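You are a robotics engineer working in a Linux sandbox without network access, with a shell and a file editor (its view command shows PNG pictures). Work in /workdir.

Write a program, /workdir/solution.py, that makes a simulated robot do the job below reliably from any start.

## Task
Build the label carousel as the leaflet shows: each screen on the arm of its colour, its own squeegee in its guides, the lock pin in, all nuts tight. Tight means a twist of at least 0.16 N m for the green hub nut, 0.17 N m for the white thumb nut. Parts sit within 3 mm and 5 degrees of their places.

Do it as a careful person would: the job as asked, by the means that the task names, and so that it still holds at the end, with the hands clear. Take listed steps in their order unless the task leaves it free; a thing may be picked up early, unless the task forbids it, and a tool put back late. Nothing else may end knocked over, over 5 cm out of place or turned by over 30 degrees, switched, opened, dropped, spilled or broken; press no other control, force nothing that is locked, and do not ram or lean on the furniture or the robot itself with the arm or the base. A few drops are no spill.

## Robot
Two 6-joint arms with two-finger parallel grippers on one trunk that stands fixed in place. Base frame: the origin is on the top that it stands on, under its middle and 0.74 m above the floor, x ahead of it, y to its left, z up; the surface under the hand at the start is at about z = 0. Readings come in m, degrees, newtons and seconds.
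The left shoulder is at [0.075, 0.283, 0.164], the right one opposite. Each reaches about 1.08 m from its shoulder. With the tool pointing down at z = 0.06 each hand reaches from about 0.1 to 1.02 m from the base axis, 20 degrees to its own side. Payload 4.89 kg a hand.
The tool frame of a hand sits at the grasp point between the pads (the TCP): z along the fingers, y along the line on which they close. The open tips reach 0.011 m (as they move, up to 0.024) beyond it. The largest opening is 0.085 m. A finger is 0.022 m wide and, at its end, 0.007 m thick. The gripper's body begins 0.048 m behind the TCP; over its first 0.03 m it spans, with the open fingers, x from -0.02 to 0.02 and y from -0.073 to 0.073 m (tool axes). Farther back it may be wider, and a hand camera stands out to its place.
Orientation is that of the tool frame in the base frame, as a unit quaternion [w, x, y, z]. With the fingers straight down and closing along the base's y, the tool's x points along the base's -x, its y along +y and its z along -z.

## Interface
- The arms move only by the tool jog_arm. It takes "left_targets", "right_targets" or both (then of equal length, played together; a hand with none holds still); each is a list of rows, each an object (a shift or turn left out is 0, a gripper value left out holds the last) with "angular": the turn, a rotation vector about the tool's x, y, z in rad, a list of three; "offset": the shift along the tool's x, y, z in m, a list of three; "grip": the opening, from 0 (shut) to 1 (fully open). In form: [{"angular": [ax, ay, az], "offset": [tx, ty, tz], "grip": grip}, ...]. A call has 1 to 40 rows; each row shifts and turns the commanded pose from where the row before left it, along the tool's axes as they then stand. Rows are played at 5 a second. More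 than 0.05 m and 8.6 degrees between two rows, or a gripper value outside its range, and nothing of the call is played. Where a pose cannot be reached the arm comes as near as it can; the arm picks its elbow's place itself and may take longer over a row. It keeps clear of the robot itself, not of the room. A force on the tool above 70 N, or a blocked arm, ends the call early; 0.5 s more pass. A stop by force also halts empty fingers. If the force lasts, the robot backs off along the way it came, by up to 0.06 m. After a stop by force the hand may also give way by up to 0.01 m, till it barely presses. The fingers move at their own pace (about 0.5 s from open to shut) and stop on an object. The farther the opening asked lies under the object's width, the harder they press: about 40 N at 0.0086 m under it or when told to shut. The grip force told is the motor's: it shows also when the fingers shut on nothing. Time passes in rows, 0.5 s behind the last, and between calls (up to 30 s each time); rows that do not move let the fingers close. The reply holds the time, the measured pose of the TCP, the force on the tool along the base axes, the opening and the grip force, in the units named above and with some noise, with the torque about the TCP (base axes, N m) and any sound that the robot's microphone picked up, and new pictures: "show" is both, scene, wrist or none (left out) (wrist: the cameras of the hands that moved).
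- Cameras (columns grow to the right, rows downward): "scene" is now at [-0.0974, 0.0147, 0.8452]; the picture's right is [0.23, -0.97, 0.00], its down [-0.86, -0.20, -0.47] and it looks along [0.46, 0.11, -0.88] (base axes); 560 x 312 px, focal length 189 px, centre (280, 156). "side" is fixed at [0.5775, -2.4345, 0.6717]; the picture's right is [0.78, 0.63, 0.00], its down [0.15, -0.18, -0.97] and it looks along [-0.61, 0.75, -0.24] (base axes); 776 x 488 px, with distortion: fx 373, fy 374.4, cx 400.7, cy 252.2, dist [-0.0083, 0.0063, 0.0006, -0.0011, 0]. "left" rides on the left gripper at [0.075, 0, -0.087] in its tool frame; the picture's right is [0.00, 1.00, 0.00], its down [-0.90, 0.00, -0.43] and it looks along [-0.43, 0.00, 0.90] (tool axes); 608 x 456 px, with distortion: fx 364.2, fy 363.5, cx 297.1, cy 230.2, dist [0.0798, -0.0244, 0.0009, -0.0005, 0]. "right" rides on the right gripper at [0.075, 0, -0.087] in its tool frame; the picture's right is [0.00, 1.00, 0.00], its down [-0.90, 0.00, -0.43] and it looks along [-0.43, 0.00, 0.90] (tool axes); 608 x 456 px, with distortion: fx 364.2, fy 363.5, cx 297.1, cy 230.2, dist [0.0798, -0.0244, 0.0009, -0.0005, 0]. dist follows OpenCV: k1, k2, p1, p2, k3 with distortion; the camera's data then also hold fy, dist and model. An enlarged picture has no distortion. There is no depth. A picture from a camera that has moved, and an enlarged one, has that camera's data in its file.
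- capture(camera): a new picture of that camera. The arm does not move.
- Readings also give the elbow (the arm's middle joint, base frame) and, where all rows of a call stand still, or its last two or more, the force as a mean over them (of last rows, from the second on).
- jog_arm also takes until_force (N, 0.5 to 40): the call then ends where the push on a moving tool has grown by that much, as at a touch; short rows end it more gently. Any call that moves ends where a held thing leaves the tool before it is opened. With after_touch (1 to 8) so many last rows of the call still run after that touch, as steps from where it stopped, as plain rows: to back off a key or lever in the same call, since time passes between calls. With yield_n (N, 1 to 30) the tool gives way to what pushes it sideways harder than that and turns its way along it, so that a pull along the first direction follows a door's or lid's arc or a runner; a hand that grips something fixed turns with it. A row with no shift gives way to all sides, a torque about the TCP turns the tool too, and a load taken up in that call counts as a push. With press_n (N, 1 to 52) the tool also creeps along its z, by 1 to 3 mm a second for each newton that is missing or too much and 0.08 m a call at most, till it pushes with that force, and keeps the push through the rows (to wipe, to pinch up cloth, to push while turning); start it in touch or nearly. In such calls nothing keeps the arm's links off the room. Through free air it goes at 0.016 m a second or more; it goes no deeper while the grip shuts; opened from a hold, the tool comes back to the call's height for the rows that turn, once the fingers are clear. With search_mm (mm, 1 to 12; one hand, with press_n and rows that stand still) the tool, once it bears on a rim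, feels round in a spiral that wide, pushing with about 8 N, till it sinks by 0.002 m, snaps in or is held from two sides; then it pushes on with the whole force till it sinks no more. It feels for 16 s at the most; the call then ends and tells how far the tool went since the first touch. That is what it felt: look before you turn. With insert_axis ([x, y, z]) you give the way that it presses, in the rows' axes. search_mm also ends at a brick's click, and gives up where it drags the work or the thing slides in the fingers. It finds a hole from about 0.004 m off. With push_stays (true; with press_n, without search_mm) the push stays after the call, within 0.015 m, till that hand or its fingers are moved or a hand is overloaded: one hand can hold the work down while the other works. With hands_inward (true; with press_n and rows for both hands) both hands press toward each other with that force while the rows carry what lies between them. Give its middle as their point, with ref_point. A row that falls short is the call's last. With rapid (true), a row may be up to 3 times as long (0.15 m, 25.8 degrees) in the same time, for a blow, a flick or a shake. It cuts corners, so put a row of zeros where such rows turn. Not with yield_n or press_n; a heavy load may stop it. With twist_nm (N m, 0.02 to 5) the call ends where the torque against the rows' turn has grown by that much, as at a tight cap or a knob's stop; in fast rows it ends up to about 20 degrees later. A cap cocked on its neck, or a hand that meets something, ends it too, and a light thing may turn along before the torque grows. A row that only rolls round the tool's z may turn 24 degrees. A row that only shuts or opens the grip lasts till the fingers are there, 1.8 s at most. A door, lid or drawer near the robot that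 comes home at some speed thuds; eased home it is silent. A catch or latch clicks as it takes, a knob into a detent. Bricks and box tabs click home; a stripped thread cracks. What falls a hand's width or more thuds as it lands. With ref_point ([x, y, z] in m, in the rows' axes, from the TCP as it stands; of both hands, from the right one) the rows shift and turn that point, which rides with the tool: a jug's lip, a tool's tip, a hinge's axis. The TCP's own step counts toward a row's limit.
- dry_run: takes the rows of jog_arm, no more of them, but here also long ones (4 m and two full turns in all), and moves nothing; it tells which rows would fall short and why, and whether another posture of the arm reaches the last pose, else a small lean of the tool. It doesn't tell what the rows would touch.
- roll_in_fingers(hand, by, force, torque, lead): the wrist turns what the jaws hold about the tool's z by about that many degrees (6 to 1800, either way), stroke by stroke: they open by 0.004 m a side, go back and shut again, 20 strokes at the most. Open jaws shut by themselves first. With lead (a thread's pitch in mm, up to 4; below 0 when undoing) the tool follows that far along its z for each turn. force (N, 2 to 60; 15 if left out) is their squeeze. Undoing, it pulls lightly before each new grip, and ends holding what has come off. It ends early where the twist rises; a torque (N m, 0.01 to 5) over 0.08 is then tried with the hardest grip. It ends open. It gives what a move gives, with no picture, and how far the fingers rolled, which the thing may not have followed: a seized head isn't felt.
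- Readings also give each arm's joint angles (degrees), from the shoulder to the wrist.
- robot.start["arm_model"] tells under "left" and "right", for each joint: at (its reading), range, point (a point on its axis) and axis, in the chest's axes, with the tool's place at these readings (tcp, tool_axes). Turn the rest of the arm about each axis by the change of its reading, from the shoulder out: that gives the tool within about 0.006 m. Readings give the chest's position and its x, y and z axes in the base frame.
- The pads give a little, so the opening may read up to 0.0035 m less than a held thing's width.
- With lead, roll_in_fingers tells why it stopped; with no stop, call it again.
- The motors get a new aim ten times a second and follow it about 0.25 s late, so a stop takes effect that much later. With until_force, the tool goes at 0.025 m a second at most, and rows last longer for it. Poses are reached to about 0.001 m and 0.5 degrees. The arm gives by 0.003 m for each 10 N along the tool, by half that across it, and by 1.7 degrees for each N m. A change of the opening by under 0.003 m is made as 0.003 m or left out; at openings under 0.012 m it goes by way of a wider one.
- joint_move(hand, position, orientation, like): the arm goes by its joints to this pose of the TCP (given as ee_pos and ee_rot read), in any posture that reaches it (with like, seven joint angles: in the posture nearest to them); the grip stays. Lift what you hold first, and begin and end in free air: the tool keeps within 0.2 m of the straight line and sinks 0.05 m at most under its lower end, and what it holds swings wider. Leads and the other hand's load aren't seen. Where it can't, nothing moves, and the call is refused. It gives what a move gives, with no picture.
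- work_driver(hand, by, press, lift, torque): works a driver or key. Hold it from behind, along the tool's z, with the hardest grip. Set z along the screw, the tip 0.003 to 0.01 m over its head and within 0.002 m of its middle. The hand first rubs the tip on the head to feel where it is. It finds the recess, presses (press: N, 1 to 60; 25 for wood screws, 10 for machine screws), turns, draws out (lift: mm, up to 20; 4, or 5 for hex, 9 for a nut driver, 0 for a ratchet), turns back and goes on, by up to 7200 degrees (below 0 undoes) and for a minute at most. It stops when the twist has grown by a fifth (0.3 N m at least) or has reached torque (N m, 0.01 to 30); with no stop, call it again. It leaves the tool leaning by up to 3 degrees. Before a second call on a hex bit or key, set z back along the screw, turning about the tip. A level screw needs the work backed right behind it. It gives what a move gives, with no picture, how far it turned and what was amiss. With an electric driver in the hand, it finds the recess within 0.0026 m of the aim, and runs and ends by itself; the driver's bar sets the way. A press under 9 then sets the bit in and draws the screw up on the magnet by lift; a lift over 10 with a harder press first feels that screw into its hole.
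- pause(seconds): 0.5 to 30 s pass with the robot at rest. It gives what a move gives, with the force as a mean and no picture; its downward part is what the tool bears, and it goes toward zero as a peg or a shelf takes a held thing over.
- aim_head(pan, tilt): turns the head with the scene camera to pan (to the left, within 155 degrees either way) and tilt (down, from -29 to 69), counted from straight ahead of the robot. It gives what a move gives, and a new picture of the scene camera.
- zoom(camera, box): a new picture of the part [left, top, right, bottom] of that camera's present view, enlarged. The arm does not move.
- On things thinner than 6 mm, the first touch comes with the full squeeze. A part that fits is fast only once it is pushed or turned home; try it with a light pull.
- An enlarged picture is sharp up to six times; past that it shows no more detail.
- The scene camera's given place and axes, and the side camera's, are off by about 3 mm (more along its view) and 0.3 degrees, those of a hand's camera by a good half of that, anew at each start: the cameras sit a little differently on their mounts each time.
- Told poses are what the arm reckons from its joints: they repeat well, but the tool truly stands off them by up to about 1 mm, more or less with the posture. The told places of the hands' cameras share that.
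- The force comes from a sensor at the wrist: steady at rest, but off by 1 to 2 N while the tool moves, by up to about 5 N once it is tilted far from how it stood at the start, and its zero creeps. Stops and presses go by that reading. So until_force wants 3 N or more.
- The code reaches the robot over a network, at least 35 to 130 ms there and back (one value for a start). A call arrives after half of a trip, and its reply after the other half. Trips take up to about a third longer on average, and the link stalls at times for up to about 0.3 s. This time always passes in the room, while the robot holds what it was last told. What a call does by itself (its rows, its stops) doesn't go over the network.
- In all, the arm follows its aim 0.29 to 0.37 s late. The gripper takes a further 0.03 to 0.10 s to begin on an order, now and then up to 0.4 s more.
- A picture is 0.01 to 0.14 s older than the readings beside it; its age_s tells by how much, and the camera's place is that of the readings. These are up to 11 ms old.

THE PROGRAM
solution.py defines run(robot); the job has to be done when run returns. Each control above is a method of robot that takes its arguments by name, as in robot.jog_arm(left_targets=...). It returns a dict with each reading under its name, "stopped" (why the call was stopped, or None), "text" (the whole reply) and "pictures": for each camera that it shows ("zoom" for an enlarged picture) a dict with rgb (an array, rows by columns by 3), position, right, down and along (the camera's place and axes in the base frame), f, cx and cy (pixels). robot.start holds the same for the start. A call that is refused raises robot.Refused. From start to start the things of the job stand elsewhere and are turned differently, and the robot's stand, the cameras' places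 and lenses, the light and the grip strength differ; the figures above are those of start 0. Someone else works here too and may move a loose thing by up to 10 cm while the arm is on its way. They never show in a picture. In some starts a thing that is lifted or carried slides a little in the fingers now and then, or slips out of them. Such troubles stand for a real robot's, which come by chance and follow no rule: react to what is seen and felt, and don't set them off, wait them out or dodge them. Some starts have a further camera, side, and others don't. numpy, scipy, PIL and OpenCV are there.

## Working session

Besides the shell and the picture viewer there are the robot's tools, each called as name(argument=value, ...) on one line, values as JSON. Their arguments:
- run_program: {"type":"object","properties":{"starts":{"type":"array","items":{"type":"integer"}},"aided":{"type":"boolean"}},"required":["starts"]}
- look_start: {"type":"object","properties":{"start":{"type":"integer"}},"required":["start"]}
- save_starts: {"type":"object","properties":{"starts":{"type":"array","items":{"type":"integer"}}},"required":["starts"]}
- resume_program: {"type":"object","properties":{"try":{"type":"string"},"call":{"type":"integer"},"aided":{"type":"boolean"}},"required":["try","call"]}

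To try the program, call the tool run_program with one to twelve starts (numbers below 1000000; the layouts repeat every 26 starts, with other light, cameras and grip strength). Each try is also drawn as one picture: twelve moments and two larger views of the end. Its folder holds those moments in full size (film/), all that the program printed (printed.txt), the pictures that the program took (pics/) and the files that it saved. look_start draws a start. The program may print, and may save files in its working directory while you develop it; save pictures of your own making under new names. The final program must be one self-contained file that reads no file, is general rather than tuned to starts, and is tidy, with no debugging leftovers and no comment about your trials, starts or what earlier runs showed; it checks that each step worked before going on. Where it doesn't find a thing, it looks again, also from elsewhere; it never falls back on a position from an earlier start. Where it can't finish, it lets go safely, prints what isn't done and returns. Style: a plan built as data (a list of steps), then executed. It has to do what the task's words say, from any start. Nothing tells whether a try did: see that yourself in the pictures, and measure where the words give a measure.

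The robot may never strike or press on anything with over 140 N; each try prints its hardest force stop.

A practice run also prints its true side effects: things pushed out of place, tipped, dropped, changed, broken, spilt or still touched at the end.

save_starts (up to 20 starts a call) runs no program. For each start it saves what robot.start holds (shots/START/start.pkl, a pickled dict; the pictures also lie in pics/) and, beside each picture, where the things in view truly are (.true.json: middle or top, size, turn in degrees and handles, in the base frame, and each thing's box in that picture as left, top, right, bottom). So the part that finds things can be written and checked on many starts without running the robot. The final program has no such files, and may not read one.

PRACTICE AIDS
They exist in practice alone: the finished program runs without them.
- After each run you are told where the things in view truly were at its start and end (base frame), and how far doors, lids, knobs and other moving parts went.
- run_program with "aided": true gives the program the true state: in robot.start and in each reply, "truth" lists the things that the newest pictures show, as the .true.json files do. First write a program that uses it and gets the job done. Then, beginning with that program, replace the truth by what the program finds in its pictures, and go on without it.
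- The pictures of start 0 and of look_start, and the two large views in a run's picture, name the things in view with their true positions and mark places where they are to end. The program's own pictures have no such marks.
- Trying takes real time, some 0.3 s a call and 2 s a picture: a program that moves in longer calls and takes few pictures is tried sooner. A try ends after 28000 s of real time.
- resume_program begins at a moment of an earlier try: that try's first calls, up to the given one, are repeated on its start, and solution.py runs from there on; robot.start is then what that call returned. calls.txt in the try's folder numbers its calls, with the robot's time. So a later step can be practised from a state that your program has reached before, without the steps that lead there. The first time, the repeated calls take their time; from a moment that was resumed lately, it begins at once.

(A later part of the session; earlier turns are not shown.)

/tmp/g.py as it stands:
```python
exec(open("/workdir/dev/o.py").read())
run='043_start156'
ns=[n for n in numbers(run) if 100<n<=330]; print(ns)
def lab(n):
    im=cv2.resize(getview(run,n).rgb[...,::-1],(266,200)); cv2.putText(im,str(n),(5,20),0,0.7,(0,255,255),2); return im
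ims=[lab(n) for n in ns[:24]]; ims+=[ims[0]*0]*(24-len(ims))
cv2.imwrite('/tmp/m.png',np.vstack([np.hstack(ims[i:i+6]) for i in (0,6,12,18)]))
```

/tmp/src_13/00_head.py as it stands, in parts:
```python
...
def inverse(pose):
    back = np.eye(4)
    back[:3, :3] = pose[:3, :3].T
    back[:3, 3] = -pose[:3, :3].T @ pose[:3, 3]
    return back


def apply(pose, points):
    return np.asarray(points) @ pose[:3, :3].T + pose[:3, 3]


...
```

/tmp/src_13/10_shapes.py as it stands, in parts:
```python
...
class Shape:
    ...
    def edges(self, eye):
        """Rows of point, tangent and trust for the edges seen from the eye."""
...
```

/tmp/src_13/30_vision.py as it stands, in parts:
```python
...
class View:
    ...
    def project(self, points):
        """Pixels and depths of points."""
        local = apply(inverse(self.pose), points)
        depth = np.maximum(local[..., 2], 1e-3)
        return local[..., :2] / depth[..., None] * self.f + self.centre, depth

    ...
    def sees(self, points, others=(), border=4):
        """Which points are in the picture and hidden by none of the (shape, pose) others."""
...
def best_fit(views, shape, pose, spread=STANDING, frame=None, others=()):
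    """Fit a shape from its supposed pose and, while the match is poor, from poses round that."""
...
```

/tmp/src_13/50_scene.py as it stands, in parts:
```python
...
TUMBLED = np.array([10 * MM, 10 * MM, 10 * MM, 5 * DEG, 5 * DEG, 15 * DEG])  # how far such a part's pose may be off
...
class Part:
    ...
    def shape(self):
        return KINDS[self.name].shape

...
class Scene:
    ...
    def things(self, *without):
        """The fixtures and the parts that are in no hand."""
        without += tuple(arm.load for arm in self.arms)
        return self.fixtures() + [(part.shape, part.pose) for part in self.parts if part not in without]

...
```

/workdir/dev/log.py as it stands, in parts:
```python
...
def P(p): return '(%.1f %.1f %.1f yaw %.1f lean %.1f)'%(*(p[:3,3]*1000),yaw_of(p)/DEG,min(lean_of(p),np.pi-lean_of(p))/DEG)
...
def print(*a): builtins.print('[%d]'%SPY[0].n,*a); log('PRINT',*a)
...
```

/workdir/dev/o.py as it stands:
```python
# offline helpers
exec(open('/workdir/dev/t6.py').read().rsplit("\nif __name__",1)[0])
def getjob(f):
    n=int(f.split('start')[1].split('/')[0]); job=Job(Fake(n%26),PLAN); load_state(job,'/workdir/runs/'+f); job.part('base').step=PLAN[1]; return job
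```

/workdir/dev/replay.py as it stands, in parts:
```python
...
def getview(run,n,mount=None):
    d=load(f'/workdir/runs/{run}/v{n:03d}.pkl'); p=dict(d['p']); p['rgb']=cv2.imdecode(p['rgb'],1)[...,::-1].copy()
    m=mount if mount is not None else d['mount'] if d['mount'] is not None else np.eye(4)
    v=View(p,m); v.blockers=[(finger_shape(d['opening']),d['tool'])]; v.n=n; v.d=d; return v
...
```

View /tmp/m.png

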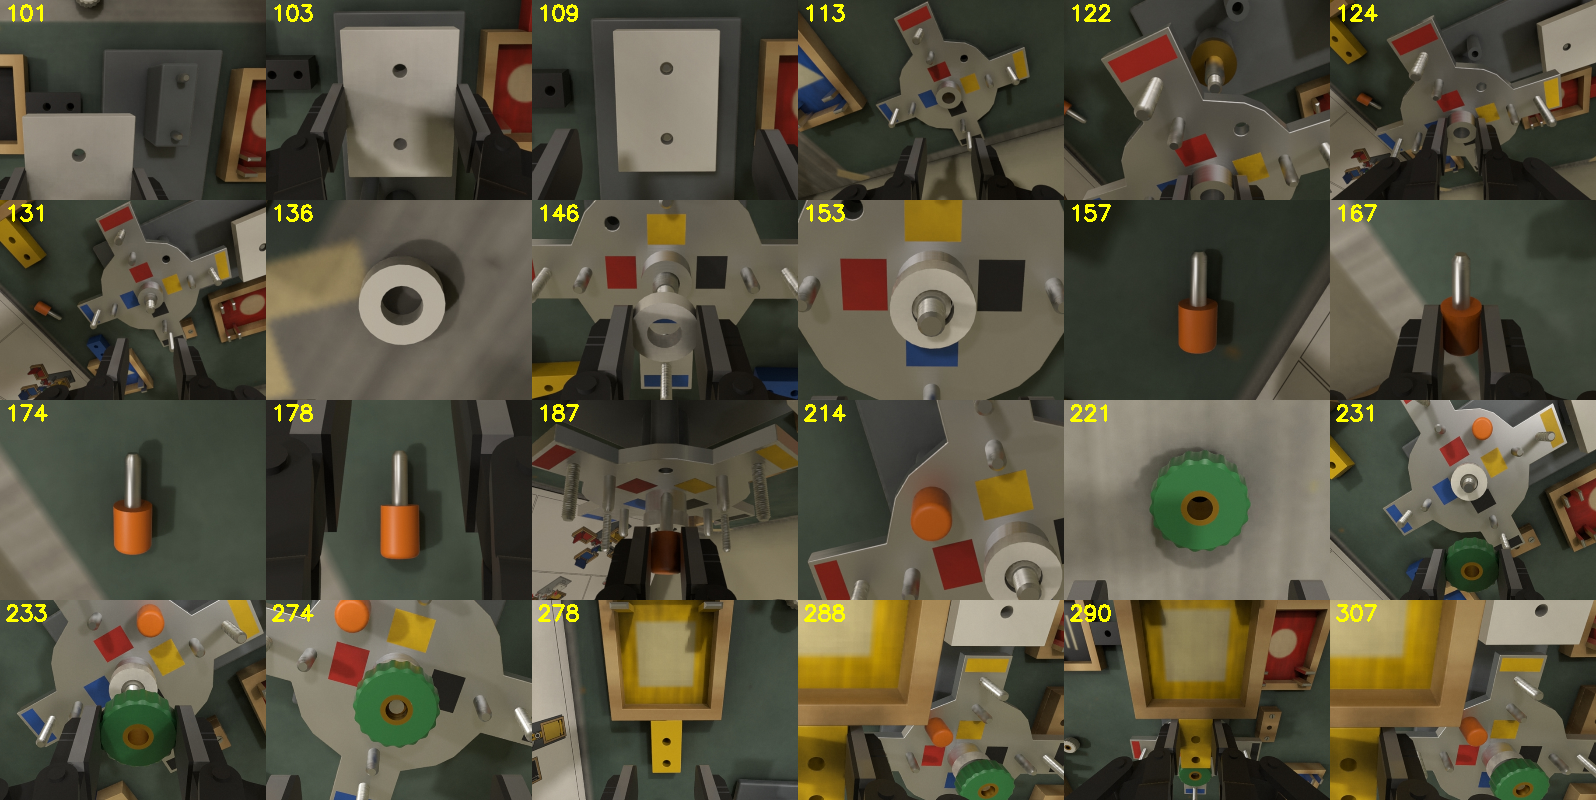

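```bash
cd /workdir && grep -v "dry_run" runs/043_start156/log.txt | sed -n '/STATE 9$/,/not free/p' | cut -c1-200; sed -i 's/100<n<=330/300<n<=425/' /tmp/g.py; python /tmp/g.py
```

```text
[324 t542 c59] STATE 9
[324 t542 c61] WAY red screen right cost 1.14 pick (339.5 366.5 29.1 yaw -90.2 lean 0.1) place (284.4 -117.2 29.2 yaw -150.0 lean 0.0)
[328 t550 c62]   check red screen (164.9 367.7 -0.3 yaw -0.3 lean 0.0) score 0.92 n 500 col 0.23 OK
[338 t566 c62]   held score 0.88 n 238 change in tool [-0.23 -0.55  0.4  -0.06 -0.23  0.54] opening 8.9
[342 t572 c62]      > jog_arm {'until_force': 5} touch
[345 t575 c62]   check red screen (197.8 33.6 -0.1 yaw -60.0 lean 0.0) score 0.94 n 499 col 0.57 OK
[345 t575 c62] WAY red screen right cost 0.06 pick (229.2 -21.0 26.7 yaw -60.0 lean 0.0) place (401.7 196.3 88.8 yaw -91.2 lean 0.0)
[350 t583 c63]   check red screen (197.7 33.1 0.0 yaw -60.1 lean 0.1) score 0.96 n 364 col 0.31 OK
[361 t598 c63]   held score 0.97 n 319 change in tool [ 0.18  0.21  0.13  0.05 -0.15 -0.01] opening 24.0
[361 t598 c63]   host rotor score 0.84 n 321 (402.4 260.7 53.8 yaw 179.4 lean 0.7) change [ 0.75 -1.32 -0.66  1.1   0.04  0.63] 2 views
[365 t602 c63]      > jog_arm {'until_force': 5} touch
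[365 t602 c63]   lower off [ 0.5   0.94 24.74] F [0.3 0.6 1.1] M [0.03 0.05 0.  ] open 24.0
[368 t604 c63]      > jog_arm {'until_force': 5} touch
[368 t604 c63]   lower off [ 0.9   0.84 24.54] F [0.2 0.9 2. ] M [0.02 0.1  0.  ] open 24.0
[369 t610 c63]      > jog_arm {'press_n': 8, 'search_mm': 3} the right tool went since the first touch: [0.0004, -0.0019, -0.0258] | stopped in row 3 (right hand): it sank and bears again, or is held 
[371 t611 c63]   lower off [ 0.8  -1.66 -1.66] F [0.9 0.4 2.1] M [-0.05  0.1   0.  ] open 24.0
[374 t614 c64]   placed red screen score 0.91 n 333 (403.6 259.7 66.3 yaw -90.6 lean 4.4) target (402.3 260.7 62.0 yaw -90.6 lean 0.0)
[374 t614 c64] STATE 10
[374 t614 c64] WAY blue screen right cost 0.16 pick (526.7 360.2 28.6 yaw -91.0 lean 12.0) place (463.1 260.1 90.6 yaw 179.4 lean 12.0)
[378 t619 c64]   check blue screen (525.8 299.6 -0.2 yaw 88.9 lean 0.0) score 0.95 n 361 col 0.22 OK
[390 t636 c65]   held score 0.96 n 189 change in tool [-0.    0.51  0.19 -0.03 -0.36  0.23] opening 24.0
[390 t636 c65]   host rotor score 0.86 n 298 (401.5 260.6 54.1 yaw -179.7 lean 1.0) change [ 0.86  0.08  0.28 -0.85 -0.13  0.86] 2 views
[394 t643 c65]   lower off [ 0.17 -0.1  -0.82] F [ 1.3 -0.5  3. ] M [0.08 0.12 0.03] open 24.0
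[397 t646 c66]   placed blue screen score 0.93 n 329 (401.7 260.1 66.9 yaw 0.6 lean 3.7) target (401.5 260.5 62.0 yaw 0.3 lean 0.0)
[397 t646 c66] STATE 11
[397 t646 c66] WAY black screen right cost 0.20 pick (275.4 158.8 26.8 yaw -90.2 lean 0.0) place (401.2 323.5 88.8 yaw 90.3 lean 0.0)
[401 t653 c69]   check black screen (275.1 221.4 0.0 yaw -90.3 lean 0.0) score 0.75 n 286 col 0.19 OK
[404 t659 c69]      > jog_arm {'until_force': 6} touch
[405 t660 c69] PRINT slide on black screen (rotor): the black screen is not free to be taken
[307, 309, 324, 328, 338, 345, 350, 359, 361, 374, 378, 388, 390, 397, 401, 409, 410, 411, 412, 413, 417, 425]
```

View /tmp/m.png

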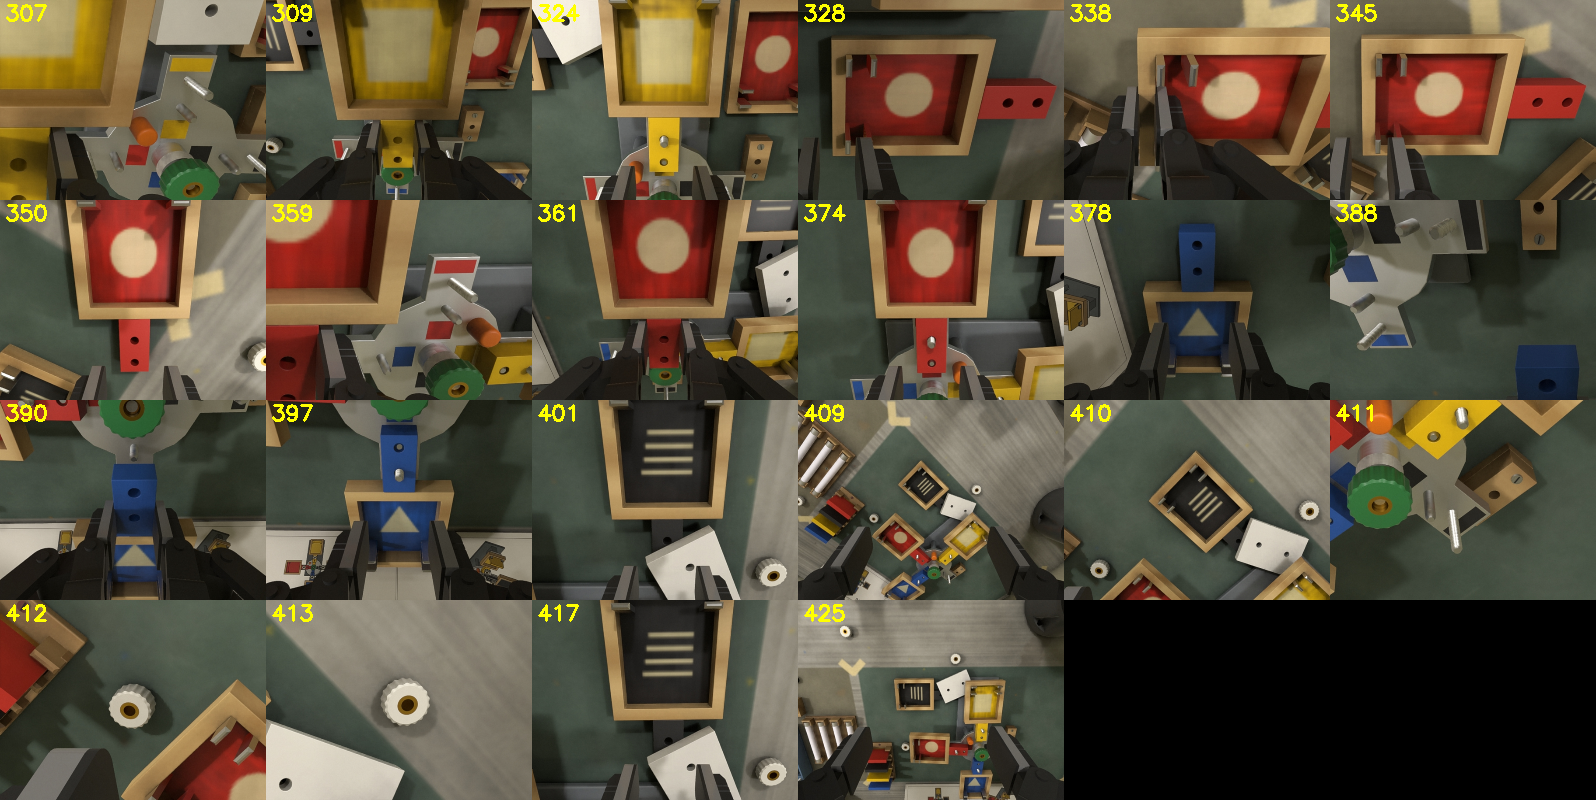

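```bash
cd /workdir && cat > /tmp/g.py <<'E'
exec(open("/workdir/dev/o.py").read())
run='043_start156'; job=getjob(run+'/state_8.pkl'); p=job.part('platen'); b=job.part('base'); ims=[]
for n in (124,131,231,288,307,359):
    v=getview(run,n); im=np.ascontiguousarray(v.rgb[...,::-1])
    for part,col in ((p,(0,255,0)),(b,(255,0,255)),(job.part('rotor'),(0,255,255))):
        pts=apply(part.pose,part.shape.edges(apply(inverse(part.pose),v.eye))[:,:3]); pts=pts[v.sees(pts,job.things(part))]
        for q in v.project(pts)[0]: cv2.circle(im,tuple(q.round().astype(int).tolist()),1,col,-1)
    f=best_fit([v],p.shape,p.pose,TUMBLED,others=job.things(p)); print(n,P(f.pose),f.score,f.count,v.eye)
    ims.append(cv2.resize(im,(532,400)))
cv2.imwrite('/tmp/m.png',np.vstack([np.hstack(ims[i:i+3]) for i in (0,3)]))
E
python /tmp/g.py; grep "mount" runs/043_start156/log.txt | cut -c1-200; grep -h "host rotor" runs/043_start1[678]*/log.txt | awk '{print $16}' | tr -d ')' | sort -n | uniq -c | tr '\n' ' '
```

```text
124 (272.1 260.8 45.7 yaw -0.4 lean 0.4) 0.8769461912200663 145.573067742531 [0.36 0.17 0.21]
131 (272.3 260.3 46.1 yaw -0.2 lean 0.1) 0.9719243519624868 111.47972317009726 [0.36 0.17 0.23]
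231 (273.2 263.5 46.7 yaw -0.2 lean 1.3) 0.9474068519006689 40.45427257615856 [0.38 0.23 0.23]
288 (280.5 259.8 46.0 yaw -0.8 lean 0.7) 0.4656401211193426 58.065323103582024 [0.26 0.15 0.24]
307 (280.5 260.5 46.0 yaw -0.7 lean 0.8) 0.4649934465116087 56.77569981906743 [0.26 0.15 0.24]
359 (286.1 262.4 47.3 yaw -0.1 lean 1.0) 0.3436798828210361 7.011069609549135 [0.51 0.12 0.24]
[20 t32 c2] mount [-0.77 -1.51  0.31 -0.15 -0.07  0.35] rack (500.1 -18.8 0.1 yaw -0.3 lean 0.0) score 0.87 5
[38 t68 c3] mount [ 0.56 -0.67  0.49  0.08 -0.06  0.05] rack (500.0 -19.0 0.0 yaw -0.2 lean 0.1) score 0.86 5
      3 0.0      10 0.1       7 0.2       1 0.3       1 0.5       2 0.6       2 0.7       3 0.8       4 0.9       7 1.0       8 1.1      10 1.2       5 1.3       1 1.5       3 1.6       3 1.7       1 1.8 
```

View /tmp/m.png

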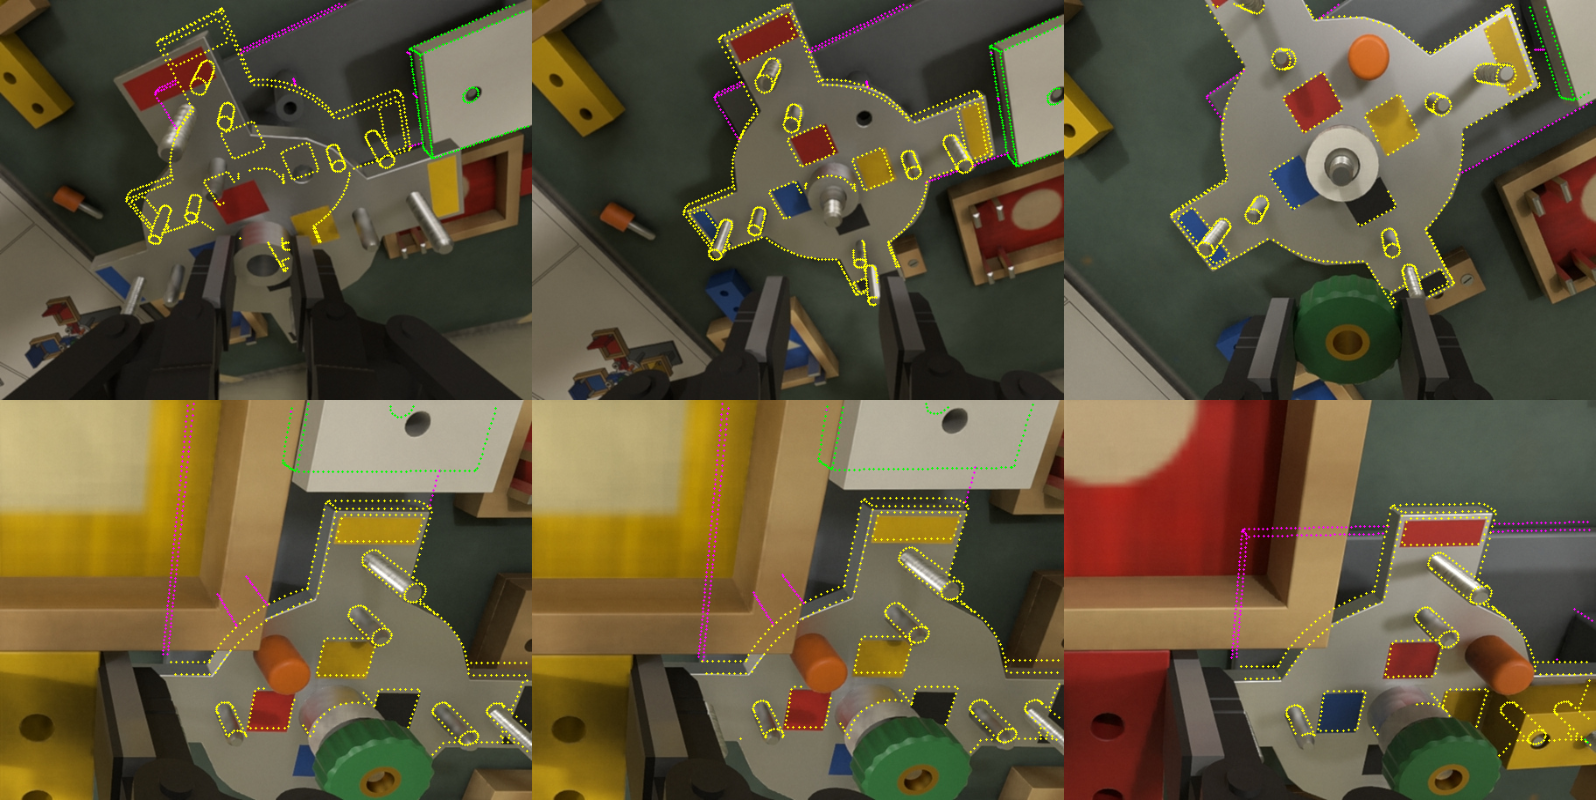

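```bash
cd /workdir && sed -n 183,216p runs/043_start156/calls.txt | cut -c1-150; for d in runs/043_*; do echo $d $(grep -A1 "heard: snap" $d/log.txt | cut -c1-140 | sed 's/\[[0-9]* t[0-9]* c[0-9]*\]//' | tr '\n' ' ' | tr -s ' '); done
```

```text
183 292.1 s jog_arm
184 294.1 s jog_arm
185 294.5 s dry_run
186 300.0 s jog_arm
187 300.1 s zoom
188 302.3 s jog_arm
189 303.6 s jog_arm
190 303.7 s dry_run
191 305.1 s jog_arm
192 306.4 s jog_arm
193 306.5 s dry_run
194 307.8 s jog_arm
195 309.1 s jog_arm
196 309.2 s dry_run
197 310.1 s jog_arm
198 311.4 s jog_arm
199 311.4 s dry_run
200 313.1 s jog_arm
201 314.7 s jog_arm
202 316.6 s jog_arm
203 317.9 s jog_arm
204 319.0 s jog_arm
205 319.1 s dry_run
206 323.4 s jog_arm
207 323.5 s dry_run
208 325.4 s jog_arm
209 327.4 s jog_arm
210 329.2 s jog_arm
211 330.7 s jog_arm
212 332.0 s jog_arm
213 333.1 s jog_arm
214 333.2 s zoom
215 334.1 s dry_run
216 340.2 s jog_arm
runs/043_start156 > jog_arm {'press_n': 30} heard: snap lower off [ 1.19 -0.31 -0.94] F [-4.2 1.1 28.8] M [-0.05 0.17 -0.05] open 0.0
runs/043_start157 > jog_arm {'press_n': 30} heard: snap lower off [ 0.79 0.8 -0.94] F [-2.7 -5.2 30.9] M [-0.3 -0.01 0. ] open 0.0
runs/043_start160 > jog_arm {'press_n': 30} heard: snap lower off [-0.02 0.13 -0.54] F [-4.8 -6.8 28.8] M [-0.19 0.15 0. ] open 0.0
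runs/043_start164 > jog_arm {'press_n': 30} heard: snap lower off [ 1.03 0.33 -1.24] F [-2.5 -4.8 29. ] M [-0.16 0.16 0.04] open 0.0
runs/043_start165 > jog_arm {'press_n': 30} heard: snap lower off [ 0.07 0.47 -0.34] F [-5.1 -4.2 29.9] M [-0.23 0.22 0.05] open 0.0
runs/043_start168 > jog_arm {'press_n': 30} heard: snap lower off [ 1.37 0.15 -0.94] F [-4.7 2.3 28.9] M [0.06 0.23 0.05] open 0.0
runs/043_start170 > jog_arm {'press_n': 30} heard: snap lower off [ 0.64 0.77 -0.54] F [-4. -3.5 29. ] M [-0.1 0.12 -0.01] open 0.0
runs/043_start171 > jog_arm {'press_n': 30} heard: snap lower off [ 0.37 0.64 -1.04] F [-3.7 -6.5 28.7] M [-0.33 0.1 -0.01] open 0.0
runs/043_start172 > jog_arm {'press_n': 15} heard: snap lower off [0.28 0.22 0.16] F [-2.1 -0.8 10.7] M [0.06 0.08 0.03] open 0.0
runs/043_start177 > jog_arm {'press_n': 30} heard: snap lower off [ 0.84 -0.73 -0.54] F [-5. -2.2 27.3] M [-0.07 0.17 0.02] open 0.0
runs/043_start179 > jog_arm {'press_n': 30} heard: snap lower off [-0.73 0.59 -0.44] F [-5. -6.6 29.8] M [-0.13 0.02 -0.01] open 0.0
runs/043_start180 > jog_arm {'press_n': 30} heard: snap lower off [ 0.39 0.84 -1.44] F [-4.1 -7.8 29.9] M [-0.21 0.2 0.02] open 0.0
```

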